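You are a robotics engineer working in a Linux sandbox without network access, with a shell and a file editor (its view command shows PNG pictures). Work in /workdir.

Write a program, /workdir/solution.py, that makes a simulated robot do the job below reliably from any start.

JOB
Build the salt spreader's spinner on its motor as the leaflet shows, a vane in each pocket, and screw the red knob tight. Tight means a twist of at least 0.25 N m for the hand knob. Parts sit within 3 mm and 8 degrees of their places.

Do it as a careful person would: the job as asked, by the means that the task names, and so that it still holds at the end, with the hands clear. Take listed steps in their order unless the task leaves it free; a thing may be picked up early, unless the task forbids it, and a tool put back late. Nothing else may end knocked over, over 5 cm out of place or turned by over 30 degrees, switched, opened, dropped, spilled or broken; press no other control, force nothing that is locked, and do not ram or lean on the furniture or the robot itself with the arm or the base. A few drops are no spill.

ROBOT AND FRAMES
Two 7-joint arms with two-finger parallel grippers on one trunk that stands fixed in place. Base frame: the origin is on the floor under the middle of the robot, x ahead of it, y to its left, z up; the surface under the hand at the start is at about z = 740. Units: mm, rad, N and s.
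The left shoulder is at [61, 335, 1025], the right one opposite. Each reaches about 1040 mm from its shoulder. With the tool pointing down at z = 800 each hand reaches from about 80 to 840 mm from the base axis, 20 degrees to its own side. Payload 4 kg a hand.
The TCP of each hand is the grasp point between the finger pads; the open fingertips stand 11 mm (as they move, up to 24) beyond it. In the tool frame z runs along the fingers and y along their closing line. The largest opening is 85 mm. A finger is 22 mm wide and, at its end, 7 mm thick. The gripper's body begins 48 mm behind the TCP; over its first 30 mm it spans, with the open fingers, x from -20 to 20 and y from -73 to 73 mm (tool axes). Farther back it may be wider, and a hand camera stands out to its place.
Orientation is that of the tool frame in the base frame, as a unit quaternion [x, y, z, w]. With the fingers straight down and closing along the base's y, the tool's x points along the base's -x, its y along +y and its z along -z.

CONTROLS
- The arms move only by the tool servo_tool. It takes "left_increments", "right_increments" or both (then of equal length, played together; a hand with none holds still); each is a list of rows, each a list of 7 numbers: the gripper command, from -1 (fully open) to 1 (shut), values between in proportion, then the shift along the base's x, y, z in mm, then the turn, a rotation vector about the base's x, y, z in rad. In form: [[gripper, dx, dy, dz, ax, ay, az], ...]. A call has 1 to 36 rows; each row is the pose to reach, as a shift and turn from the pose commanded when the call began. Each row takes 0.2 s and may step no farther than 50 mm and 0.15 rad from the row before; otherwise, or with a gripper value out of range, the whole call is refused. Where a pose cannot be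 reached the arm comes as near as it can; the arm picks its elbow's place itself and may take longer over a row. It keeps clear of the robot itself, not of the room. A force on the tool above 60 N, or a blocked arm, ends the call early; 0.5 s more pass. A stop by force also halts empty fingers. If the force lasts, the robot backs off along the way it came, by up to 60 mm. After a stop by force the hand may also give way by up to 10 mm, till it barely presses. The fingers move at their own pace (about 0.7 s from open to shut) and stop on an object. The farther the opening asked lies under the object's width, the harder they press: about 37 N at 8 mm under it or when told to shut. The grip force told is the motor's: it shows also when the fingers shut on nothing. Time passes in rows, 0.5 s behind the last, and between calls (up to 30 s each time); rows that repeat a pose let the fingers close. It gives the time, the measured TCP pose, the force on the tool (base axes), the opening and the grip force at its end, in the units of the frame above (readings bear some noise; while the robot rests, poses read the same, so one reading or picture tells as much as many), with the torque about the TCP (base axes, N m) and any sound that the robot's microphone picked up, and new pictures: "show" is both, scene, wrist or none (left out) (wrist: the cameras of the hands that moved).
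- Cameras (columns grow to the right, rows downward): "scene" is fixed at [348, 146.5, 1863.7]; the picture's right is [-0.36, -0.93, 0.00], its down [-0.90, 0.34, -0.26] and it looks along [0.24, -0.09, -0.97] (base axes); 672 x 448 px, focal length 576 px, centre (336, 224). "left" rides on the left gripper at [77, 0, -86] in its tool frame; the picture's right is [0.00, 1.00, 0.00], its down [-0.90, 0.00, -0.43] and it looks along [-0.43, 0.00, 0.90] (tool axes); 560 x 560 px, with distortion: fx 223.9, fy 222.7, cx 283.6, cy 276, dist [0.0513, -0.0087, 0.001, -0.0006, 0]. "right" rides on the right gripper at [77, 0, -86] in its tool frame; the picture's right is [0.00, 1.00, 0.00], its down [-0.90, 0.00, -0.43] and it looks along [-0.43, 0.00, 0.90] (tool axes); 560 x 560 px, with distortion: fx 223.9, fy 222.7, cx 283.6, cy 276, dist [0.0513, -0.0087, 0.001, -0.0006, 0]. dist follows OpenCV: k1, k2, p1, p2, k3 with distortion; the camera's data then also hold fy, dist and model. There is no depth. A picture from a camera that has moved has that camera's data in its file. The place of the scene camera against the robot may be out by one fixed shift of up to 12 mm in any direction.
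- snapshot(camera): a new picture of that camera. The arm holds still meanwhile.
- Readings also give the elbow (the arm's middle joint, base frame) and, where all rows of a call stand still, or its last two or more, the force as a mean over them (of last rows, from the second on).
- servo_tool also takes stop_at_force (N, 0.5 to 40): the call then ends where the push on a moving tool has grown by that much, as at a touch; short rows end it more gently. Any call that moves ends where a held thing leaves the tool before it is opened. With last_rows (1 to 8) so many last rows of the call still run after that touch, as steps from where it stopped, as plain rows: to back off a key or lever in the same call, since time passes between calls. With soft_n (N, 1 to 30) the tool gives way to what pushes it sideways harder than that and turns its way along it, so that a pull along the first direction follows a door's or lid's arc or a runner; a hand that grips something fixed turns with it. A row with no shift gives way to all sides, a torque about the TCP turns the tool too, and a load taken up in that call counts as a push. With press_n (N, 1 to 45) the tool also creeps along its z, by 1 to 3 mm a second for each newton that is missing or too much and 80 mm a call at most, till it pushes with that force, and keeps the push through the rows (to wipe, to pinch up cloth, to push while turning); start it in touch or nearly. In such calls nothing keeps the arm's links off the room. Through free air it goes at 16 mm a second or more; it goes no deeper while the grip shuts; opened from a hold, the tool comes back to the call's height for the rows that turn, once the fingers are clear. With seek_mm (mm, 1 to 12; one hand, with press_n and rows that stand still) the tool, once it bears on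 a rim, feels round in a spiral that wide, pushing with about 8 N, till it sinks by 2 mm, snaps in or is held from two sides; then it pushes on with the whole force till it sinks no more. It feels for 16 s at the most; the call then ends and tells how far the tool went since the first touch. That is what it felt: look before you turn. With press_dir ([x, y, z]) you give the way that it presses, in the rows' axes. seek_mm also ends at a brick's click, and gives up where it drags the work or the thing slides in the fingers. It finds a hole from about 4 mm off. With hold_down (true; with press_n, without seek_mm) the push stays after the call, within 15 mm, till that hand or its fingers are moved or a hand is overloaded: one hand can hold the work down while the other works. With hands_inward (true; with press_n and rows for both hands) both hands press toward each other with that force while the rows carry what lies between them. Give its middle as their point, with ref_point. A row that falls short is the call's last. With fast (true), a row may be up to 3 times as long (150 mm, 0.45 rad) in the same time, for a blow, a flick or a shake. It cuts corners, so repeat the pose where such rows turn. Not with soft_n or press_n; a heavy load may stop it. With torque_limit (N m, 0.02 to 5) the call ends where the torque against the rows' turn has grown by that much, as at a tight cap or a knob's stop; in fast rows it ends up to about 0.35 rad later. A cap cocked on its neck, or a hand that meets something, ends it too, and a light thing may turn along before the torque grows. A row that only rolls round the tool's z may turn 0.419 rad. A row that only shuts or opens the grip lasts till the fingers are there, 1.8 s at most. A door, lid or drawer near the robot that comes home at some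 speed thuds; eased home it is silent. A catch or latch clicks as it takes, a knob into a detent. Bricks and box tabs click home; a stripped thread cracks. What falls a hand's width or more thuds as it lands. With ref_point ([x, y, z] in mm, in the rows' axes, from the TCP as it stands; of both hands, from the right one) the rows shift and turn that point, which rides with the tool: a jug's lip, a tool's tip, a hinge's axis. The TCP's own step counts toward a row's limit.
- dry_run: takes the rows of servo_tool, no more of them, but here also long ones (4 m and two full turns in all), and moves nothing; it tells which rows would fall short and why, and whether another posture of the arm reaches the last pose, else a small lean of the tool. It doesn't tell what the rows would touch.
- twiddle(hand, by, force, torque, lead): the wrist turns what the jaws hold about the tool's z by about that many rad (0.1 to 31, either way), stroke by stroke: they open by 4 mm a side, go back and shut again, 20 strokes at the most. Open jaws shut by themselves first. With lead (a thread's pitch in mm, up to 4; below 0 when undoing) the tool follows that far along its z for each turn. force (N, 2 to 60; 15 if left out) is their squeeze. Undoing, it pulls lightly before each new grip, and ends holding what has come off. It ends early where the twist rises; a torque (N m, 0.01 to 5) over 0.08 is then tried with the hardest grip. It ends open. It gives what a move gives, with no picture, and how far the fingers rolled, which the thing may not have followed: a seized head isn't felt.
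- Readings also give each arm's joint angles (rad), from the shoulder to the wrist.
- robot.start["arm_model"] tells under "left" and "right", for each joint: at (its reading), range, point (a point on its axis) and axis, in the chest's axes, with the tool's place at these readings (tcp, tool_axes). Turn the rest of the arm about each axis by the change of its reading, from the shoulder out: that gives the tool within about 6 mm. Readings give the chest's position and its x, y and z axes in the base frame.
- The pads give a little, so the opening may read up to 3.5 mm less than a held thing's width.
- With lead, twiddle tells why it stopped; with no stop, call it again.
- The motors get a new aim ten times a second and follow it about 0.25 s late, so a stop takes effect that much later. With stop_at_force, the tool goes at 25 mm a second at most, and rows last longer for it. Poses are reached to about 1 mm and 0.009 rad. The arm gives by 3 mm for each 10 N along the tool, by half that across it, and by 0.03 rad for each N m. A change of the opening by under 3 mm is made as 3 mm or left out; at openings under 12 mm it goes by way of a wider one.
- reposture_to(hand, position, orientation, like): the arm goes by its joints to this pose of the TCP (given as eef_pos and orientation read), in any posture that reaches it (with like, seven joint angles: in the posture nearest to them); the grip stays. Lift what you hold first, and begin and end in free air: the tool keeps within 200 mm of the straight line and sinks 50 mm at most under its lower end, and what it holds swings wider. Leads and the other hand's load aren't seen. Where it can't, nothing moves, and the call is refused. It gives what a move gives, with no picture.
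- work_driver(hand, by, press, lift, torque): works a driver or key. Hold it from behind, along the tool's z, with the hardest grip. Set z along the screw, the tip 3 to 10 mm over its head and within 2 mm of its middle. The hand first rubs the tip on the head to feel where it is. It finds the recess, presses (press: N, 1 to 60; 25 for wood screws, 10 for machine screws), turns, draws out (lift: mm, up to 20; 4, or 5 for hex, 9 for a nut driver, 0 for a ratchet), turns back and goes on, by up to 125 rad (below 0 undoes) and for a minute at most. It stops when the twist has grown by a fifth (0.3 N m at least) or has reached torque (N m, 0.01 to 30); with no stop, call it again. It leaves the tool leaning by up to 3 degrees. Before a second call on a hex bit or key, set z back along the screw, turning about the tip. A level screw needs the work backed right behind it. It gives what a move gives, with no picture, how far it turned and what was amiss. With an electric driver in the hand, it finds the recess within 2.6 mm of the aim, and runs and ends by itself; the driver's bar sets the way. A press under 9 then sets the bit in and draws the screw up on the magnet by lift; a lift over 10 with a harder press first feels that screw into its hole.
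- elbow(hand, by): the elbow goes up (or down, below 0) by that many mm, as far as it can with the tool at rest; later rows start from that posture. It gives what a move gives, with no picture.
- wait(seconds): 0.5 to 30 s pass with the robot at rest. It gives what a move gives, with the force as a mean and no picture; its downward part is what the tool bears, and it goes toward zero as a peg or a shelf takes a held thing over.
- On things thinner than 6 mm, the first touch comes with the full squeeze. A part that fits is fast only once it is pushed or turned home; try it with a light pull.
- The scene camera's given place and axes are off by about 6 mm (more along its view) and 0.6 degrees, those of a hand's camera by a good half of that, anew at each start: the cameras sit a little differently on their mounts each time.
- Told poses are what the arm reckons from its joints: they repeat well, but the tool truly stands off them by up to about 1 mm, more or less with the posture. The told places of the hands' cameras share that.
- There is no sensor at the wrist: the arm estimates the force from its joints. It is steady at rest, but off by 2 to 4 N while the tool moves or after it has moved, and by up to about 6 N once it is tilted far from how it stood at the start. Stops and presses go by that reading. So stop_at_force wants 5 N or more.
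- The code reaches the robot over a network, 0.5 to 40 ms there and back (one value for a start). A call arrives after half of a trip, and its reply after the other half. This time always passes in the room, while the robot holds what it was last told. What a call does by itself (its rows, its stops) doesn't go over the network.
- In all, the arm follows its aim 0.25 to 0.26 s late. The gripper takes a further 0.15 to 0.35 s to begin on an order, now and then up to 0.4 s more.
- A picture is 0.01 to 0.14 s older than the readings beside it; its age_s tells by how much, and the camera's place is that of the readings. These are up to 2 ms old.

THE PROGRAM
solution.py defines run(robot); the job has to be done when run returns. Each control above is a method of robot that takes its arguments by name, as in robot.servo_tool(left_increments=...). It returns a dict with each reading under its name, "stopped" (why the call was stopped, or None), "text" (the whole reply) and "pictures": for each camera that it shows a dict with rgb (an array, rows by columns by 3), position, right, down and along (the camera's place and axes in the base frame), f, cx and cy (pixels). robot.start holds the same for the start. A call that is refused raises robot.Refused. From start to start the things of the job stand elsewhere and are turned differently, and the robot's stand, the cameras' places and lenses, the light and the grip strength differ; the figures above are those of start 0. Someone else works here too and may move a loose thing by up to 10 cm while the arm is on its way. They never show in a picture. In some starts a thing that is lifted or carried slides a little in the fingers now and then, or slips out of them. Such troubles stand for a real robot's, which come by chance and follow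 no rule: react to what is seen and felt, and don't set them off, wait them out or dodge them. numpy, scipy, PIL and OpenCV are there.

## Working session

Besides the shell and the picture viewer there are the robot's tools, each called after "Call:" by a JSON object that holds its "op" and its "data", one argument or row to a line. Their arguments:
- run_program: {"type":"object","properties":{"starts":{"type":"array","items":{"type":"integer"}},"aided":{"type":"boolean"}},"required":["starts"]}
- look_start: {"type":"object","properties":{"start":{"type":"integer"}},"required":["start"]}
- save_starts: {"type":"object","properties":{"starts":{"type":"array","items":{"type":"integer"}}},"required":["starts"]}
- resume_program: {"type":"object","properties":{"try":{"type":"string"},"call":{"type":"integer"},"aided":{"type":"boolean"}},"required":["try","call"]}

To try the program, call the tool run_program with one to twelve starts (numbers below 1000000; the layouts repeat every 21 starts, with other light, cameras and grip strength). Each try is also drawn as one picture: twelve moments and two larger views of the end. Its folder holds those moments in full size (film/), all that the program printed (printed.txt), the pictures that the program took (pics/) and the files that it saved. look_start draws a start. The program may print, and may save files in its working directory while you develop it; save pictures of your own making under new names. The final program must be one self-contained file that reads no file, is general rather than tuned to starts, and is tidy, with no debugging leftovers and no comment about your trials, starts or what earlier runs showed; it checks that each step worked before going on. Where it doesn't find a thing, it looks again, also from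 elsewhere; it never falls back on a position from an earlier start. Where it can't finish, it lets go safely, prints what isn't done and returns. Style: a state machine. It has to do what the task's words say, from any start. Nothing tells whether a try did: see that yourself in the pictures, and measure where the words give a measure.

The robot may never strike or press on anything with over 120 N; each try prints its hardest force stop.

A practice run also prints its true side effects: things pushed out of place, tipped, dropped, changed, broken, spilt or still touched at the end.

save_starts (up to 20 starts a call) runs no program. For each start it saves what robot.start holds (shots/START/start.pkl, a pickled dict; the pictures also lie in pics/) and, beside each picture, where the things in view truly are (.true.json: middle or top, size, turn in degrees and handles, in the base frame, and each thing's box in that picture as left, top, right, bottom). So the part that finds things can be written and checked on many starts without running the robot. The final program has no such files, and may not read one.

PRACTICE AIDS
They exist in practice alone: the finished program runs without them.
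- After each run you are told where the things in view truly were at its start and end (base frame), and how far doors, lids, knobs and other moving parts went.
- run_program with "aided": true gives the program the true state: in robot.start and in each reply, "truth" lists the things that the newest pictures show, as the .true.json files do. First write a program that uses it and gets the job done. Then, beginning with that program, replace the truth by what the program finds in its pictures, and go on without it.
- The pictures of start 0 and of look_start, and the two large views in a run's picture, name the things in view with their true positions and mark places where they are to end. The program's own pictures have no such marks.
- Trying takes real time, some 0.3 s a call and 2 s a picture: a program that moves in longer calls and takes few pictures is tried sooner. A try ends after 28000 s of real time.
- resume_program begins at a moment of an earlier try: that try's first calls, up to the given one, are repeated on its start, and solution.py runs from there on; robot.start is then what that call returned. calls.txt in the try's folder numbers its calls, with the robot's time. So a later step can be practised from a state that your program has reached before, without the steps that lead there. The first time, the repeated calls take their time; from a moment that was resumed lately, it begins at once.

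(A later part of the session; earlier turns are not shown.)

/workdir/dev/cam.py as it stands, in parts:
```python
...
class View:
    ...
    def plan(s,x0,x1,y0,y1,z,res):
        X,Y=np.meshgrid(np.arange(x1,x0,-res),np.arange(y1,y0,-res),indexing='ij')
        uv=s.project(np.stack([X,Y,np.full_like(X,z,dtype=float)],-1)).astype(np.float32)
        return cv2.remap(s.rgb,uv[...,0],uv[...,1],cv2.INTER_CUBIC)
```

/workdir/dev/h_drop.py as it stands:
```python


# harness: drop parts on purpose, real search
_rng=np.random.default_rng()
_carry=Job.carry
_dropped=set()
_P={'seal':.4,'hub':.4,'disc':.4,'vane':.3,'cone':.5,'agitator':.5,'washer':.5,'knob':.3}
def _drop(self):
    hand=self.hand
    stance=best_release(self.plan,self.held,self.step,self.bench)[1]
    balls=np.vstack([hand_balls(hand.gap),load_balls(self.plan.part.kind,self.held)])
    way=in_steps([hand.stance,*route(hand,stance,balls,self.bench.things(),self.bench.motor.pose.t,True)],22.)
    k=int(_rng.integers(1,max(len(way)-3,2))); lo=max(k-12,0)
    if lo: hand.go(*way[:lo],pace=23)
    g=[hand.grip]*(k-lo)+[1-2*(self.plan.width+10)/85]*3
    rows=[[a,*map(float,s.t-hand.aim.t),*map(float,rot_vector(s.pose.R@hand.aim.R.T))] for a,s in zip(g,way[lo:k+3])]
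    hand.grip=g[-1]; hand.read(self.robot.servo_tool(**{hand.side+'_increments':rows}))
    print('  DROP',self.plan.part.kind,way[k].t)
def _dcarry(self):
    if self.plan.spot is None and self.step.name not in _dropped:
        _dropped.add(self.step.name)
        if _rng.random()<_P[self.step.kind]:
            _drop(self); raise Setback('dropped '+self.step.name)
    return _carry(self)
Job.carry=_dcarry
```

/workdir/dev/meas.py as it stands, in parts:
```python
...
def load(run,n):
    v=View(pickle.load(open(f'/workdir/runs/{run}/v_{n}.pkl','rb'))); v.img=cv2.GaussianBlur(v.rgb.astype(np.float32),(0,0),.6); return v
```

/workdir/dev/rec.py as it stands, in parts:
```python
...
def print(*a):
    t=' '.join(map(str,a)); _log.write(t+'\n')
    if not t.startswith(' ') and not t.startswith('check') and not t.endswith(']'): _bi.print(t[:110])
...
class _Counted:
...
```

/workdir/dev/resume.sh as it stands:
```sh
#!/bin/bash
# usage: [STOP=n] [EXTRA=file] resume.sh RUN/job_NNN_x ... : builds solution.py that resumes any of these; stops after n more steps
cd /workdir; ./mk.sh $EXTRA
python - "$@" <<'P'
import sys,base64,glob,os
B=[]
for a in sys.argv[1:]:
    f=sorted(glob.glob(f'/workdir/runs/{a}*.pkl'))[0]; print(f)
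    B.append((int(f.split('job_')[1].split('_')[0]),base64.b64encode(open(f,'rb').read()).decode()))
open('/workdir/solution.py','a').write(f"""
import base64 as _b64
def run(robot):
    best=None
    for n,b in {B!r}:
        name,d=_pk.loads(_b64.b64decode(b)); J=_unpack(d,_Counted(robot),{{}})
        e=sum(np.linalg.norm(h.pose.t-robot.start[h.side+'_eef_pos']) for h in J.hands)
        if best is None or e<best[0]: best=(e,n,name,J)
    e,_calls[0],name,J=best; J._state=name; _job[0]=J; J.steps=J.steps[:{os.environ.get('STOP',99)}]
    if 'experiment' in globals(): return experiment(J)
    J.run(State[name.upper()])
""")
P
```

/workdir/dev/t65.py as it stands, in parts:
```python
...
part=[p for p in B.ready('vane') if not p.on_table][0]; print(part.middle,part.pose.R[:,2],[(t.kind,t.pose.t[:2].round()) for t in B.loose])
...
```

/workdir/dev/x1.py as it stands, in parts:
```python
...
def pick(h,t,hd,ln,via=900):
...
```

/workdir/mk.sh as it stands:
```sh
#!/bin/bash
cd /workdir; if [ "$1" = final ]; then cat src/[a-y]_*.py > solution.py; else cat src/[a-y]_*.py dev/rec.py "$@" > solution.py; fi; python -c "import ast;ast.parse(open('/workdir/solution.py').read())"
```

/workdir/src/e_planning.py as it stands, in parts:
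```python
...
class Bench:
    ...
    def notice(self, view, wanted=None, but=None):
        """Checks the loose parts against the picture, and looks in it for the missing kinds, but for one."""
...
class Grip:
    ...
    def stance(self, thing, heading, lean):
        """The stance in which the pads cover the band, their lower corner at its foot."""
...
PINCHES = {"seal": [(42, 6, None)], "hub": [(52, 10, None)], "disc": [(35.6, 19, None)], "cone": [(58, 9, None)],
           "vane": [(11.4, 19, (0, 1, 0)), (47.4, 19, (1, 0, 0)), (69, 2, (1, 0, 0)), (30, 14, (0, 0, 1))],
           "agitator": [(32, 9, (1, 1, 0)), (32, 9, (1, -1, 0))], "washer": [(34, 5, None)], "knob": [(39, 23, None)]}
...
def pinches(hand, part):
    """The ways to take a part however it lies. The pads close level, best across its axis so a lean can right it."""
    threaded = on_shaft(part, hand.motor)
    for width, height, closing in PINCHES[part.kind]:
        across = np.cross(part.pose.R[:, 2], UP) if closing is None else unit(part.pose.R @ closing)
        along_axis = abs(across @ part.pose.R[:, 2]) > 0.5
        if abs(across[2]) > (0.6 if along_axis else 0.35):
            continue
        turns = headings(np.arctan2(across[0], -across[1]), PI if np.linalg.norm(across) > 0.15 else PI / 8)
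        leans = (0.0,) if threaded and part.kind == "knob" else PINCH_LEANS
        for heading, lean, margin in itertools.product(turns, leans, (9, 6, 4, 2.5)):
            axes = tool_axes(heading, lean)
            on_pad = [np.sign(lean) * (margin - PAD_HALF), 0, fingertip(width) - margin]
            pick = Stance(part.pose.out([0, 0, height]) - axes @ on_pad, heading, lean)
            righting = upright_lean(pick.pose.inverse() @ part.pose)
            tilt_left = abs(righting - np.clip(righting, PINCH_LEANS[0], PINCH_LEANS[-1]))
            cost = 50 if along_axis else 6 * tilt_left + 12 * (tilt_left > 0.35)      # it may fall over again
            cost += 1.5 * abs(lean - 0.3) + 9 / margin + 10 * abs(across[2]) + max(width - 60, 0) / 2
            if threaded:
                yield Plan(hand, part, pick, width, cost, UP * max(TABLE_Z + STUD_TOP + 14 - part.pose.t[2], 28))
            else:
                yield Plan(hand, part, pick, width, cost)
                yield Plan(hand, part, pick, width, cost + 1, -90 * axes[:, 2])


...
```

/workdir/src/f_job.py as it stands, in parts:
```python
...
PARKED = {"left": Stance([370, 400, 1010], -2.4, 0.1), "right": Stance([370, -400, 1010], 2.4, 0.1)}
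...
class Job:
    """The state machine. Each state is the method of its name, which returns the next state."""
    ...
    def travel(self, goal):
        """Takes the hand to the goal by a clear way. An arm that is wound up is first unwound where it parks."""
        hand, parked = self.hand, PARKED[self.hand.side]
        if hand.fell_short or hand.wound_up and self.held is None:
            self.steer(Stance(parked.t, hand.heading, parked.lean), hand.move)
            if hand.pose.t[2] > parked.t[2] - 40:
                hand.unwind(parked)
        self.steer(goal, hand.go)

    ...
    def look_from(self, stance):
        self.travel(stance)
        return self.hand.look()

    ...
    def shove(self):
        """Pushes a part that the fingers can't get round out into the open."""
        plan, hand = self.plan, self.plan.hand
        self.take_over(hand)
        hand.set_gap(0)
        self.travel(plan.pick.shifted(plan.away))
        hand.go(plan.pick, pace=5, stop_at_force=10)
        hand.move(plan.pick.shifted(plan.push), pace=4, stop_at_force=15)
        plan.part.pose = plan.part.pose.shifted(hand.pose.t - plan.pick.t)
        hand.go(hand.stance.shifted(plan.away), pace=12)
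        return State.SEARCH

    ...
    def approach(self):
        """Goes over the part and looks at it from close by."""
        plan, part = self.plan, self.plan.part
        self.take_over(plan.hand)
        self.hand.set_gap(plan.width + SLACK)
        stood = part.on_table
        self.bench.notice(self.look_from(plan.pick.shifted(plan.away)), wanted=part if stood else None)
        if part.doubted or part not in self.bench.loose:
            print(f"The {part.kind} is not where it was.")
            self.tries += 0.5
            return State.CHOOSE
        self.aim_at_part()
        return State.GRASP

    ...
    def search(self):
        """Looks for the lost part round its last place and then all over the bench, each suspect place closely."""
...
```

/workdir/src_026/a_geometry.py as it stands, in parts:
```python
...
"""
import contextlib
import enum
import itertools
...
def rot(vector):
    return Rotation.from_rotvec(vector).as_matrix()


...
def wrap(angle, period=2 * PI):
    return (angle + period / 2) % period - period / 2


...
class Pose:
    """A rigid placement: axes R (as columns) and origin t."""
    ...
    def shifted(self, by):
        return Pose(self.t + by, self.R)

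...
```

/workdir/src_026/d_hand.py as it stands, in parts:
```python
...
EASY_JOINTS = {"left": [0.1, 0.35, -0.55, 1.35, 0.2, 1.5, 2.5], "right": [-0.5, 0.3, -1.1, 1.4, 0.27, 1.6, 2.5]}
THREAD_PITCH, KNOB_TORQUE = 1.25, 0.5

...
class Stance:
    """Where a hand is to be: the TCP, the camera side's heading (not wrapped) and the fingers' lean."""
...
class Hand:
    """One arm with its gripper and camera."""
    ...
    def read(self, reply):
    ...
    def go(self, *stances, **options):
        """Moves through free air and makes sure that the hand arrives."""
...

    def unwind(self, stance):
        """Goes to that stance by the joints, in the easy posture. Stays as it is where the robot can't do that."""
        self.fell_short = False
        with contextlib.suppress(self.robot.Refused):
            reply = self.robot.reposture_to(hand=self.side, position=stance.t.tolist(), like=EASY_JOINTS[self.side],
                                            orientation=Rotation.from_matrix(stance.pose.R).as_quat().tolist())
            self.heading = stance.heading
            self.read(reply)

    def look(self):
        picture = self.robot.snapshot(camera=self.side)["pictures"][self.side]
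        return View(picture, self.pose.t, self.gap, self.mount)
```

```bash
cd /workdir; cat > dev/twound.py <<'E'
import glob,re,collections
tot=collections.Counter()
for f in sorted(glob.glob('/workdir/runs/0[23]*/log.txt')):
    L=open(f).read().split('\n'); last=None
    for i,l in enumerate(L):
        m=re.search(r'^    ([lr]) t=.* h=(\S+) l=(\S+) .* j=\[([^\]]*)\]',l)
        if m: last=(m.group(1),float(m.group(2)),float(m.group(3)),[float(x) for x in m.group(4).split()])
        if l.startswith('GRASP @'):
            tot['grasp']+=1
            e0=0.1 if last[0]=='l' else -0.5
            if last[3][2]<-0.3 or abs(last[3][0]-e0)>2:
                tot['wound']+=1
                nxt=[x for x in L[i:i+40] if not x.startswith(' ')][:6]
                print(f.split('/')[-2],last,[x[:60] for x in nxt[1:4]])
        if 'out of reach' in l and not l.startswith(' '): tot['oor '+f.split('/')[-2]+' '+l.split(':')[0]]+=1
print(tot)
E
python dev/twound.py; python - <<'E'
import pickle,glob
d=pickle.load(open(sorted(glob.glob('/workdir/shots/*/start.pkl'))[0],'rb'))
import pprint; pprint.pprint(d['arm_model']); print([k for k in d])
E
```

```text
024_start109 ('r', 0.76, 1.2, [-0.7, -0.28, -0.67, 1.98]) ['CARRY @80 [disc]', 'SET_DOWN @81 [disc]', 'CHOOSE @86 [disc]']
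024_start110 ('r', -0.54, 0.5, [-0.35, -1.71, -0.68, 1.33]) ['CARRY @270 [agitator]', 'SLIDE_ON @271 [agitator]', 'CHECK @276 [agitator]']
037_start67 ('r', 0.66, 0.9, [-0.44, -0.52, -0.59, 1.46]) ['CARRY @74 [disc]', 'SET_DOWN @75 [disc]', 'CHOOSE @80 [disc]']
038_start71 ('r', -0.53, 0.3, [0.48, -2.69, -0.83, 1.78]) ['CARRY @179 [disc]', 'CARRY: the right hand did not get through: out of reach', 'RECOVER @180 [disc]']
Counter({'grasp': 388, 'oor 038_start71 CARRY': 13, 'wound': 4, 'oor 024_start107 SET_CAMERAS': 1, 'oor 037_start64 APPROACH': 1, 'oor 038_start71 FINISH': 1})
{'left': {'at': [0.25377, 0.35779, -0.4222, 1.22138, 0.14399, 1.59226, 2.49303],
          'axis': [[0.0, 0.0, -1.0],
                   [0.2511, 0.968, 0.0],
                   [0.339, -0.088, 0.9367],
                   [0.6006, 0.7866, -0.1435],
                   [0.7965, -0.6044, 0.0205],
                   [0.6045, 0.7966, 0.0],
                   [-0.0008, 0.0005, -1.0]],
          'point': [[60.0, 330.0, -128.4],
                    [61.4, 335.2, 0.0],
                    [134.3, 322.9, 197.1],
                    [201.8, 299.3, 395.0],
                    [363.9, 168.4, 400.2],
                    [448.2, 104.2, 402.4],
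                    [448.0, 104.2, 234.9]],
          'range': [[-3.05433, 3.05433],
                    [-2.19911, 2.19911],
                    [-3.05433, 3.05433],
                    [0.03491, 2.53073],
                    [-3.05433, 3.05433],
                    [-2.04204, 2.04204],
                    [-3.05433, 3.05433]],
          'slides': [False, False, False, False, False, False, False],
          'tcp': [447.9, 104.2, 92.9],
          'tool_axes': [[-1.0, 0.0006, 0.0008],
                        [0.0006, 1.0, 0.0005],
                        [-0.0008, 0.0005, -1.0]]},
 'right': {'at': [2.07136,
                  -0.47351,
                  1.27671,
                  1.60867,
                  0.45483,
                  1.66819,
                  2.36038],
           'axis': [[0.0, 0.0, 1.0],
                    [-0.8773, -0.4799, 0.0],
                    [-0.2188, 0.4, -0.89],
                    [-0.663, 0.6082, 0.4364],
                    [-0.7071, -0.7003, -0.0983],
                    [-0.7036, 0.7106, -0.0009],
                    [-0.0014, -0.0001, 1.0]],
           'point': [[60.0, -330.0, -128.4],
                     [64.7, -327.4, 0.0],
                     [116.3, -408.5, 187.2],
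                     [158.2, -488.8, 377.3],
                     [301.3, -339.0, 400.5],
                     [376.1, -264.7, 410.9],
                     [376.2, -264.5, 243.5]],
           'range': [[-3.05433, 3.05433],
                     [-2.19911, 2.19911],
                     [-3.05433, 3.05433],
                     [0.03491, 2.53073],
                     [-3.05433, 3.05433],
                     [-2.04204, 2.04204],
                     [-3.05433, 3.05433]],
           'slides': [False, False, False, False, False, False, False],
           'tcp': [376.4, -264.5, 101.4],
           'tool_axes': [[-1.0, 0.0008, -0.0014],
                         [0.0008, 1.0, 0.0001],
                         [0.0014, 0.0001, -1.0]]}}
['stopped', 'text', 'time', 'left_eef_pos', 'left_orientation', 'left_ft_force', 'left_wrist_torque', 'left_finger_gap', 'left_grasp_force', 'left_joint angles', 'left_elbow', 'right_eef_pos', 'right_orientation', 'right_ft_force', 'right_wrist_torque', 'right_finger_gap', 'right_grasp_force', 'right_joint angles', 'right_elbow', 'chest position', 'chest axes', 'pictures', 'arm_model']
```

```bash
cd /workdir; python - <<'E'
p='src/d_hand.py'
s=open(p).read()
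a=s.index("    def unwind(self, stance):"); b=s.index("    def look(self):")
new='''    def tool_at(self, joints):
        """The tool's pose at those joint angles."""
        start = self.robot.start
        model, pose = start["arm_model"][self.side], Pose(start["chest position"], np.transpose(start["chest axes"]))
        for axis, point, turn in zip(np.array(model["axis"]), np.array(model["point"]), joints - model["at"]):
            pose = pose @ Pose(point - rot(turn * axis) @ point, rot(turn * axis))
        return pose @ Pose(model["tcp"], np.transpose(model["tool_axes"]))

    def reposture(self, pose, joints):
        """Goes to that pose by the joints, in the posture nearest to these. False if the robot can't do that."""
        try:
            self.read(self.robot.reposture_to(hand=self.side, position=pose.t.tolist(), like=joints.tolist(),
                                              orientation=Rotation.from_matrix(pose.R).as_quat().tolist()))
        except self.robot.Refused:
            return False
        return True

    def unwind(self, stance):
        """Goes to that stance in the easy posture; by way of postures in between if it is too far for one go."""
        self.fell_short, easy = False, np.array(EASY_JOINTS[self.side])
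        for share in (0, 1 / 5, 1 / 4, 1 / 3, 1 / 2):
            joints = self.joints + share * (easy - self.joints)
            if share and self.tool_at(joints).t[2] > LOWEST_SWING:
                self.reposture(self.tool_at(joints), joints)
            if self.reposture(stance.pose, easy):
                self.heading = stance.heading
                return

'''
s=s[:a]+new+s[b:]
s=s.replace("THREAD_PITCH, KNOB_TORQUE","LOWEST_SWING = 940.0    # the tool stays over this height while the arm unwinds\nTHREAD_PITCH, KNOB_TORQUE",1)
open(p,'w').write(s)
p='src/a_geometry.py'
s=open(p).read(); s=s.replace("import contextlib\n",""); open(p,'w').write(s)
p='src/e_planning.py'
s=open(p).read()
s=s.replace(" + max(width - 60, 0) / 2\n","\n").replace(" (69, 2, (1, 0, 0)),","")
open(p,'w').write(s)
p='src/f_job.py'
s=open(p).read()
old='''        stood = part.on_table
        self.bench.notice(self.look_from(plan.pick.shifted(plan.away)), wanted=part if stood else None)
'''
new='''        self.travel(plan.pick.shifted(plan.away))
        if self.hand.wound_up:      # the wrist has flipped over on the way
            self.travel(plan.pick.shifted(plan.away))
        self.bench.notice(self.hand.look(), wanted=part if part.on_table else None)
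'''
assert old in s
open(p,'w').write(s.replace(old,new))
E
grep -n contextlib src/*; ./mk.sh; cd dev; python tlean.py 2>&1 | tail -25; cat t65.py; ls ../runs/038_start71/job* | sed -n 14,26p
```

```text
upside down / lying on the table
3.1 0 (570, 380) APPROACH left 11.4 24.2 -0.35 -> 1.2 tilt 91
3.1 0 (600, -270) APPROACH right 11.4 24.2 -0.35 -> 1.2 tilt 91
3.1 0.8 (570, 380) APPROACH left 11.4 23.1 -0.7 -> 1.2 tilt 71
3.1 0.8 (600, -270) APPROACH right 11.4 24.0 -0.35 -> 1.2 tilt 91
3.1 1.6 (570, 380) APPROACH left 11.4 22.6 -0.7 -> 1.2 tilt 71
3.1 1.6 (600, -270) APPROACH right 11.4 22.6 -0.7 -> 1.2 tilt 71
3.1 2.4 (570, 380) APPROACH left 11.4 22.5 -0.7 -> 1.2 tilt 71
3.1 2.4 (600, -270) APPROACH right 11.4 23.1 -0.7 -> 1.2 tilt 71
3.1 -1.0 (570, 380) APPROACH left 11.4 22.5 -0.7 -> 1.2 tilt 71
3.1 -1.0 (600, -270) APPROACH right 11.4 22.9 -0.7 -> 1.2 tilt 71
3.1 -2.0 (570, 380) APPROACH left 11.4 22.8 -0.7 -> 1.2 tilt 71
3.1 -2.0 (600, -270) APPROACH right 11.4 22.5 -0.7 -> 1.2 tilt 71
1.6 0 (570, 380) APPROACH left 47.4 4.7 0.9 -> -0.7 tilt 1
1.6 0 (600, -270) APPROACH right 47.4 3.4 0.9 -> -0.7 tilt 1
1.6 0.8 (570, 380) APPROACH left 47.4 5.1 -0.7 -> 0.92 tilt 0
1.6 0.8 (600, -270) APPROACH right 47.4 6.3 -0.7 -> 0.92 tilt 0
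1.6 1.6 (570, 380) APPROACH left 47.4 16.6 0.0 -> 1.2 tilt 24
1.6 1.6 (600, -270) APPROACH right 47.4 16.6 0.0 -> 1.2 tilt 24
1.6 2.4 (570, 380) APPROACH left 47.4 5.8 -0.7 -> 0.92 tilt 0
1.6 2.4 (600, -270) APPROACH right 47.4 16.5 0.0 -> 1.2 tilt 24
1.6 -1.0 (570, 380) APPROACH left 47.4 13.8 -0.7 -> 0.92 tilt 0
1.6 -1.0 (600, -270) APPROACH right 47.4 12.3 0.9 -> -0.7 tilt 1
1.6 -2.0 (570, 380) APPROACH left 47.4 19.5 0.0 -> -0.7 tilt 53
1.6 -2.0 (600, -270) APPROACH right 47.4 9.5 -0.7 -> 0.92 tilt 0
from tjob import *
J=job('037_start65/job_319_choose'); B=J.bench
part=[p for p in B.ready('vane') if not p.on_table][0]; print(part.middle,part.pose.R[:,2],[(t.kind,t.pose.t[:2].round()) for t in B.loose])
spot=free_spot(B,part); print(spot)
rows={}
for h in J.hands:
  for p in pinches(h,part):
    if p.width!=47.4: continue
    p.spot=spot; c0=p.cost; e=pick_effort(p,B.things(part)); r=best_release(p,p.held,J.step,B)[0]
    k=(h.side,round(p.pick.heading,1),p.pick.lean,round(upright_lean(p.held),2))
    rows[k]=min(rows.get(k,(np.inf,np.inf)),(c0+e+r/2,c0,e,r,h.strain(p.pick)))
for k,v in rows.items():
    if len(v)>2 and v[4]<np.inf: print(k,np.round(v,1))
../runs/038_start71/job_070_grasp.pkl
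../runs/038_start71/job_074_carry.pkl
../runs/038_start71/job_075_set_down.pkl
../runs/038_start71/job_079_search.pkl
../runs/038_start71/job_100_approach.pkl
../runs/038_start71/job_100_choose.pkl
../runs/038_start71/job_103_grasp.pkl
../runs/038_start71/job_108_carry.pkl
../runs/038_start71/job_109_slide_on.pkl
../runs/038_start71/job_114_check.pkl
../runs/038_start71/job_119_approach.pkl
../runs/038_start71/job_119_choose.pkl
../runs/038_start71/job_123_grasp.pkl
```

```bash
cd /workdir; sed -i 's/(47.4, 19, (1, 0, 0)), (30/(47.4, 19, (1, 0, 0)), (47.4, 24, (1, 0, 0)), (30/' src/e_planning.py; grep -n '"vane": \[(11.4' src/e_planning.py; ./mk.sh; cd dev; python tlean.py 2>&1 | tail -34; python t65.py | tail -30
```

```text
166:           "vane": [(11.4, 19, (0, 1, 0)), (47.4, 19, (1, 0, 0)), (47.4, 24, (1, 0, 0)), (30, 14, (0, 0, 1))],
0 1 State.APPROACH right 47.4 11.6 [716. -18. 854.] 1.57 0.6 [480. 380. 740.] 0.3
0 -1 State.APPROACH right 30 62.1 [718.   5. 853.] 0.0 0.3 [ 620. -380.  740.] 0.6
1 1 State.APPROACH left 30 61.6 [665.  54. 853.] -1.57 0.3 [480. 380. 740.] 0.7
1 -1 State.APPROACH left 47.4 9.8 [642.  56. 854.] 0.0 0.6 [480. 380. 740.] 0.5
2 1 State.APPROACH left 47.4 9.0 [604.  23. 850.] -1.57 0.9 [440. 360. 740.] 0.3
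2 -1 State.APPROACH right 47.4 11.6 [604. -18. 854.] 1.57 0.6 [440. 360. 740.] 0.4
3 1 State.APPROACH right 47.4 9.8 [642. -56. 854.] -0.0 0.6 [ 600. -380.  740.] 0.5
3 -1 State.APPROACH right 30 61.6 [665. -54. 853.] 1.57 0.3 [ 600. -380.  740.] 0.6
upside down / lying on the table
3.1 0 (570, 380) APPROACH left 11.4 24.2 -0.35 -> 1.2 tilt 91
3.1 0 (600, -270) APPROACH right 11.4 24.2 -0.35 -> 1.2 tilt 91
3.1 0.8 (570, 380) APPROACH left 11.4 23.1 -0.7 -> 1.2 tilt 71
3.1 0.8 (600, -270) APPROACH right 11.4 24.0 -0.35 -> 1.2 tilt 91
3.1 1.6 (570, 380) APPROACH left 11.4 22.6 -0.7 -> 1.2 tilt 71
3.1 1.6 (600, -270) APPROACH right 11.4 22.6 -0.7 -> 1.2 tilt 71
3.1 2.4 (570, 380) APPROACH left 11.4 22.5 -0.7 -> 1.2 tilt 71
3.1 2.4 (600, -270) APPROACH right 11.4 23.1 -0.7 -> 1.2 tilt 71
3.1 -1.0 (570, 380) APPROACH left 11.4 22.5 -0.7 -> 1.2 tilt 71
3.1 -1.0 (600, -270) APPROACH right 11.4 22.9 -0.7 -> 1.2 tilt 71
3.1 -2.0 (570, 380) APPROACH left 11.4 22.8 -0.7 -> 1.2 tilt 71
3.1 -2.0 (600, -270) APPROACH right 11.4 22.5 -0.7 -> 1.2 tilt 71
1.6 0 (570, 380) APPROACH left 47.4 3.8 -0.35 -> 1.2 tilt 4
1.6 0 (600, -270) APPROACH right 47.4 3.4 0.9 -> -0.7 tilt 1
1.6 0.8 (570, 380) APPROACH left 47.4 3.7 -0.35 -> 1.2 tilt 4
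1.6 0.8 (600, -270) APPROACH right 47.4 4.3 -0.35 -> 1.2 tilt 4
1.6 1.6 (570, 380) APPROACH left 47.4 3.8 -0.35 -> 1.2 tilt 4
1.6 1.6 (600, -270) APPROACH right 47.4 3.8 -0.35 -> 1.2 tilt 4
1.6 2.4 (570, 380) APPROACH left 47.4 4.3 -0.35 -> 1.2 tilt 4
1.6 2.4 (600, -270) APPROACH right 47.4 3.7 -0.35 -> 1.2 tilt 4
1.6 -1.0 (570, 380) APPROACH left 47.4 4.4 -0.35 -> 1.2 tilt 4
1.6 -1.0 (600, -270) APPROACH right 47.4 7.5 0.6 -> -0.7 tilt 18
1.6 -2.0 (570, 380) APPROACH left 47.4 8.8 0.6 -> -0.7 tilt 18
1.6 -2.0 (600, -270) APPROACH right 47.4 4.6 -0.35 -> 1.2 tilt 4
[ 596.32 -280.39  747.32] [ 0.54 -0.84 -0.03] [('washer', array([ 876., -272.])), ('agitator', array([ 766., -226.])), ('vane', array([ 649., -212.])), ('vane', array([ 601., -329.])), ('cone', array([ 488., -298.])), ('knob', array([430., 290.])), ('vane', array([ 620., -154.])), ('vane', array([ 589., -269.]))]
[ 590. -270.  740.]
('right', np.float64(-1.0), -0.7, 0.9) [11.1  5.1  5.6  0.9  0.8]
('right', np.float64(-1.0), -0.35, 1.25) [5.3 3.5 1.  1.5 0.8]
('right', np.float64(-1.0), 0.0, 1.6) [21.4 17.1  0.8  7.1  0.8]
('right', np.float64(-1.0), 0.3, 1.9) [23.  18.4  3.2  2.7  0.8]
('right', np.float64(-1.0), 0.6, 2.2) [24.3 20.7  1.9  3.3  0.8]
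('right', np.float64(-1.0), 0.9, 2.5) [28.1 24.3  1.4  4.9  0.8]
('right', np.float64(-1.0), 1.2, 2.8) [ inf 23.9  inf  inf  0.8]
('right', np.float64(2.1), -0.7, -2.3) [26.  25.3  0.4  0.4  0.4]
('right', np.float64(2.1), -0.35, -1.95) [23.5 22.7  0.5  0.4  0.4]
('right', np.float64(2.1), 0.0, -1.6) [20.  19.3  0.4  0.4  0.4]
('right', np.float64(2.1), 0.3, -1.3) [18.5 17.8  0.5  0.4  0.4]
('right', np.float64(2.1), 0.6, -1.0) [8.5 5.8 2.7 0.  0.4]
('right', np.float64(2.1), 0.9, -0.7) [inf 1.9 inf 0.  1.6]
('left', np.float64(-1.0), 0.6, 2.2) [22.  20.7  0.   2.5  0. ]
('left', np.float64(-1.0), 0.9, 2.5) [30.4 24.3  4.6  3.   4. ]
('left', np.float64(-1.0), 1.2, 2.8) [ inf 23.9  inf  inf  4. ]
```

```bash
cd /workdir; python - <<'E'
import pickle,glob
d=pickle.load(open(sorted(glob.glob('/workdir/shots/*/start.pkl'))[0],'rb'))
open('dev/h_model.py','w').write(f"""
_MODEL={d['arm_model']!r}
_tool_at=Hand.tool_at
def _ta(self,q):
    self.robot.start.setdefault('arm_model',_MODEL); return _tool_at(self,q)
Hand.tool_at=_ta
_rep=Hand.reposture
def _rp(self,pose,q):
    ok=_rep(self,pose,q); print('  reposture',pose.t,q,ok,self.joints); return ok
Hand.reposture=_rp
""")
print(d['chest position'],d['chest axes'])
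E
STOP=2 EXTRA=dev/h_model.py dev/resume.sh 038_start71/job_179_carry
```

```text
[-0.1, 0.1, 1024.8] [[1.0, -0.0004, 0.0], [0.0004, 1.0, 0.0], [0.0, 0.0, 1.0]]
/workdir/runs/038_start71/job_179_carry.pkl
```

Call:
{"op": "resume_program", "data": {
  "try": "038_start71",
  "call": 179,
  "aided": true
}}

```text
start 71: the program ran to its end; ended at 490 s after 63 calls; force stops 0; side effects: none; picture: runs/039_start71/film.png
truly, at the start (base frame, mm): shaft seal middle [493.0, -64.0, 745.0], turned -91.0 degrees; drive hub middle [430.0, -189.0, 750.0], turned -82.0 degrees; spinner disc middle [588.0, 264.0, 752.0], turned -88.0 degrees; spinner vane middle [619.0, -100.0, 754.0], turned -32.0 degrees; spinner vane middle [744.0, -170.0, 754.0], turned 15.0 degrees; spinner vane middle [569.0, -217.0, 754.0], turned 15.0 degrees; spinner vane middle [749.0, -362.0, 754.0], turned 12.0 degrees; clamp cone middle [519.0, -319.0, 757.0], turned -77.0 degrees; salt agitator middle [727.0, -88.0, 749.0], turned -57.0 degrees; thrust washer middle [669.0, -179.0, 744.0], turned -60.0 degrees; hand knob middle [604.0, 75.0, 755.0], turned -87.0 degrees
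truly, at the end (base frame, mm): spinner disc middle [660.0, 0.0, 827.0], turned -90.0 degrees; spinner vane middle [430.0, -248.0, 754.0], turned 120.0 degrees; spinner vane middle [744.0, -170.0, 754.0], turned 15.0 degrees; spinner vane middle [716.0, 0.0, 832.0], turned 0.0 degrees; spinner vane middle [749.0, -362.0, 754.0], turned 12.0 degrees; clamp cone middle [519.0, -319.0, 757.0], turned -77.0 degrees; salt agitator middle [620.0, -289.0, 749.0], turned -75.0 degrees; thrust washer middle [669.0, -179.0, 744.0], turned -60.0 degrees; hand knob middle [430.0, 220.0, 755.0], turned -162.0 degrees
CARRY: the right hand did not get through: out of reach
The spinner is built and its knob is tight.
```

```bash
cd /workdir; head -30 runs/039_start71/log.txt | cut -c1-260
cat > dev/h_flip.py <<'E'

def run(robot):
    J=Job(_Counted(robot)); _job[0]=J; J._state='x'; rng=np.random.default_rng(5+int(abs(robot.start['left_eef_pos'][0])))
    for h in J.hands:
        h.unwind(h.stance); J.hand=h; J.travel(PARKED[h.side])
    good=bad=0
    for h in J.hands:
        J.hand=h; P=PARKED[h.side]; easy=np.array(EASY_JOINTS[h.side])
        for k in range(7):
            # wind it up: hop to a flipped or shoulder-wound posture of a pose over the parking place
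            goal=Stance(P.t,h.sign*rng.uniform(-1.5,3.0),0.1).pose
            q0=h.joints.copy(); like=q0.copy()
            if k<5:
                like[5]=-like[5]; like[4]+=rng.choice([-1,1])*2.6; like[4]=np.clip(like[4],-3,3); like[6]=rng.uniform(-3,3)
            else:
                like[0]+=(2.4 if h.side=='right' else -2.4)*(1 if k==5 else -1); like[2]+=(2.4 if h.side=='right' else 2.0)*(1 if k==5 else -1); like=np.clip(like,-3,3)
            for s in (1/6,1/5,1/4,1/3,1/2,1):
                q=h.joints+s*(like-h.joints)
                if h.tool_at(q).t[2]>950: h.reposture(h.tool_at(q),q)
            h.reposture(goal,like)
            h.heading=wrap(h.heading-h.sign*0.7)+h.sign*0.7
            j=h.joints.copy(); h.fell_short=True; print('W',h.side,j,h.pose.t.round())
            try: J.travel(Stance([480,-250*h.sign,900],h.sign*0.5,0.3)); J.travel(P); ok=np.abs(h.joints-easy).max()<1.5
            except Setback as e: ok=False; print(e)
            print('  ->',ok,h.joints); good+=ok; bad+=not ok
            if not ok: print('BAD',h.joints); break
    print('good',good,'bad',bad)
E
./mk.sh dev/h_model.py dev/h_flip.py
```

```text
CARRY @179 [disc]
    r t=370 n=27 [ 486.4 -207.3  829.4] h=1.28 l=0.30 err=[54.66 45.72 -0.81] F=[ 1.   1.1 -0.4] gap=12.0 sq=22.2 tq=0.04 j=[-0.51 -1.54 -1.89  3.06]  right hand out of reach, approached as far as the arm can: row 16 (row 16: joint 7 at its end (1 is at the sh
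CARRY: the right hand did not get through: out of reach
RECOVER @180 [disc]
    r t=371 n=4 [ 486.9 -206.9  859. ] h=1.28 l=0.30 err=[ 0.5  0.4 -0.4] F=[ 0.6  1.  -2.5] gap=12.0 sq=21.5 tq=0.1 j=[-0.53 -1.64 -1.81  3.05]  
CARRY @181 [disc]
    r t=374 n=14 [ 399.5 -348.8  970.2] h=1.28 l=0.15 err=[ 29.5  51.2 -39.8] F=[ 2.   1.4 -1.1] gap=12.0 sq=22.2 tq=0.0 j=[-0.8  -2.05 -2.05  3.06]  right hand out of reach, approached as far as the arm can: row 10 (row 10: joint 6, 7 at its end (1 is at the 
  reposture [ 370. -400. 1010.] [-0.5   0.3  -1.1   1.4   0.27  1.6   2.5 ] False [-0.8   1.44 -2.34  1.95 -2.05 -2.05  3.06]
  reposture [ 600.19 -204.28 1077.79] [-0.74  1.21 -2.09  1.84 -1.59 -1.32  2.95] True [-0.77  1.16 -2.04  1.84 -1.62 -1.25  2.96]
  reposture [ 370. -400. 1010.] [-0.5   0.3  -1.1   1.4   0.27  1.6   2.5 ] False [-0.77  1.16 -2.04  1.84 -1.62 -1.25  2.96]
  reposture [ 677.77  -84.71 1262.2 ] [-0.7   0.95 -1.81  1.73 -1.15 -0.54  2.84] True [-0.73  0.86 -1.72  1.72 -1.15 -0.42  2.76]
  reposture [ 370. -400. 1010.] [-0.5   0.3  -1.1   1.4   0.27  1.6   2.5 ] False [-0.73  0.86 -1.72  1.72 -1.15 -0.42  2.76]
  reposture [ 574.95   33.25 1301.05] [-0.65  0.67 -1.51  1.62 -0.68  0.25  2.67] True [-0.65  0.68 -1.52  1.62 -0.64  0.25  2.64]
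  reposture [ 370. -400. 1010.] [-0.5   0.3  -1.1   1.4   0.27  1.6   2.5 ] True [-0.88  0.2  -0.72  1.82  0.08  1.26  2.54]
    r t=391 n=12 [ 431.  -252.4  830.4] h=2.09 l=0.30 err=[-0.74  0.62  0.19] F=[ 0.1 -0.3 -0.1] gap=12.0 sq=21.9 tq=0.12 j=[-0.42  0.12  0.79  1.9 ]  
SET_DOWN @190 [disc]
    r t=392 n=3 [ 432.  -252.6  815.5] h=2.10 l=0.30 err=[0.26 0.42 0.29] F=[0.2 1.5 0.8] gap=12.0 sq=21.8 tq=0.21 j=[-0.41  0.14  0.75  1.9 ]  
    r t=395 n=12 [ 431.9 -252.3  775. ] h=2.10 l=0.30 err=[0.16 0.72 0.29] F=[0.3 1.7 2. ] gap=12.0 sq=21.6 tq=0.12 j=[-0.38  0.18  0.64  1.89] {'stop_at_force': 8} 
    r t=396 n=2 [ 431.9 -252.3  775. ] h=2.10 l=0.30 err=[0.16 0.72 0.29] F=[0.5 1.5 1.3] gap=24.0 sq=0.0 tq=0.12 j=[-0.38  0.18  0.64  1.89]  
    r t=397 n=5 [ 431.7 -251.8  830.3] h=2.10 l=0.30 err=[-0.2  0.5  0.3] F=[ 0.8  1.  -2.4] gap=24.0 sq=0.1 tq=-0.01 j=[-0.41  0.11  0.79  1.91]  
    look 1 true [430.0, -248.0, 754.0] yaw 120.0 tilt 0 | mine [ 430.24 -249.35  754.  ] -60.0 tilt 0.0
CHOOSE @195 [disc]
  plan left disc [587.64 264.1  740.  ] h=-0.79 l=0.47 cost=0.0 w=35.6 away=[ 0.  0. 55.] spot=None
APPROACH @195 [disc]
    r t=400 n=8 [ 369.3 -399.8 1010.3] h=2.40 l=0.10 err=[-0.7  0.2  0.3] F=[-0.6  0.7 -0.3] gap=24.0 sq=0.1 tq=-0.08 j=[-0.88  0.07  1.26  2.54]  
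    l t=401 n=2 [ 369.6  399.6 1010.1] h=-2.40 l=0.10 err=[-0.4 -0.4  0.1] F=[-1.3  1.  -1.4] gap=48.7 sq=0.1 tq=-0.19 j=[ 0.41 -0.14  1.27  2.82]  
    l t=404 n=15 [583.8 267.6 831.9] h=-0.78 l=0.47 err=[-0.18 -0.17 -0.1 ] F=[ 0.3 -0.1 -1.4] gap=48.7 sq=0.1 tq=-0.08 j=[ 0.42 -1.35  0.88  1.97]  
    look 2 true [588.0, 264.0, 752.0] yaw -88.0 tilt 0 | mine [587.64 264.1  752.  ] 1.9 tilt 0.0
GRASP @199 [disc]
    l t=406 n=3 [583.1 267.3 816. ] h=-0.78 l=0.47 err=[-0.08  0.09  0.5 ] F=[0.1 0.3 0.7] gap=48.7 sq=0.1 tq=-0.08 j=[ 0.4  -1.4   0.86  2.02]  
```

Call:
{"op": "run_program", "data": {
  "starts": [72,73],
  "aided": true
}}

```text
start 72: the program ran to its end; ended at 542 s after 164 calls; force stops 0; side effects: none; picture: runs/040_start72/film.png
truly, at the start (base frame, mm): shaft seal middle [478.0, -100.0, 745.0], turned -67.0 degrees; drive hub middle [492.0, -240.0, 750.0], turned -109.0 degrees; spinner disc middle [577.0, 293.0, 752.0], turned -85.0 degrees; spinner vane middle [737.0, -146.0, 754.0], turned -2.0 degrees; spinner vane middle [619.0, -231.0, 754.0], turned 6.0 degrees; spinner vane middle [639.0, -131.0, 754.0], turned 3.0 degrees; spinner vane middle [631.0, -355.0, 754.0], turned -16.0 degrees; clamp cone middle [411.0, -277.0, 757.0], turned -91.0 degrees; salt agitator middle [750.0, -223.0, 749.0], turned -60.0 degrees; thrust washer middle [809.0, -309.0, 744.0], turned -87.0 degrees; hand knob middle [566.0, 12.0, 755.0], turned -74.0 degrees
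truly, at the end (base frame, mm): shaft seal middle [478.0, -100.0, 745.0], turned -67.0 degrees; drive hub middle [492.0, -240.0, 750.0], turned -109.0 degrees; spinner disc middle [577.0, 293.0, 752.0], turned -85.0 degrees; spinner vane middle [737.0, -146.0, 754.0], turned -2.0 degrees; spinner vane middle [619.0, -231.0, 754.0], turned 6.0 degrees; spinner vane middle [639.0, -131.0, 754.0], turned 3.0 degrees; spinner vane middle [631.0, -355.0, 754.0], turned -16.0 degrees; clamp cone middle [411.0, -277.0, 757.0], turned -91.0 degrees; salt agitator middle [750.0, -223.0, 749.0], turned -60.0 degrees; thrust washer middle [809.0, -309.0, 744.0], turned -87.0 degrees; hand knob middle [566.0, 12.0, 755.0], turned -74.0 degrees
good 14 bad 0

start 73: the program ran to its end; ended at 546 s after 166 calls; force stops 0; side effects: none; picture: runs/040_start73/film.png
truly, at the start (base frame, mm): shaft seal middle [500.0, -36.0, 745.0], turned -75.0 degrees; drive hub middle [465.0, -159.0, 750.0], turned -107.0 degrees; spinner disc middle [600.0, 260.0, 752.0], turned -89.0 degrees; spinner vane middle [709.0, -89.0, 754.0], turned -11.0 degrees; spinner vane middle [649.0, -145.0, 754.0], turned -35.0 degrees; spinner vane middle [647.0, -256.0, 754.0], turned 12.0 degrees; spinner vane middle [647.0, -344.0, 754.0], turned 25.0 degrees; clamp cone middle [552.0, -243.0, 757.0], turned -114.0 degrees; salt agitator middle [753.0, -219.0, 749.0], turned -48.0 degrees; thrust washer middle [730.0, -327.0, 744.0], turned -86.0 degrees; hand knob middle [537.0, 37.0, 755.0], turned -110.0 degrees
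truly, at the end (base frame, mm): shaft seal middle [500.0, -36.0, 745.0], turned -75.0 degrees; drive hub middle [465.0, -159.0, 750.0], turned -107.0 degrees; spinner disc middle [600.0, 260.0, 752.0], turned -89.0 degrees; spinner vane middle [709.0, -89.0, 754.0], turned -11.0 degrees; spinner vane middle [649.0, -145.0, 754.0], turned -35.0 degrees; spinner vane middle [647.0, -256.0, 754.0], turned 12.0 degrees; spinner vane middle [647.0, -344.0, 754.0], turned 25.0 degrees; clamp cone middle [552.0, -243.0, 757.0], turned -114.0 degrees; salt agitator middle [753.0, -219.0, 749.0], turned -48.0 degrees; thrust washer middle [730.0, -327.0, 744.0], turned -86.0 degrees; hand knob middle [537.0, 37.0, 755.0], turned -110.0 degrees
good 14 bad 0
```

```bash
cd /workdir; sed -i 's/if hand.pose.t\[2\] > parked.t\[2\] - 40:/if hand.pose.t[2] > LOWEST_SWING:/' src/f_job.py; grep -n LOWEST src/*; cat > dev/h_foot.py <<'E'

_P={k:0.15 for k in _P}; _P['vane']=0.7
E
./mk.sh dev/h_drop.py dev/h_foot.py
```

```text
src/d_hand.py:9:LOWEST_SWING = 940.0    # the tool stays over this height while the arm unwinds
src/d_hand.py:206:            if share and self.tool_at(joints).t[2] > LOWEST_SWING:
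src/f_job.py:127:            if hand.pose.t[2] > LOWEST_SWING:
```

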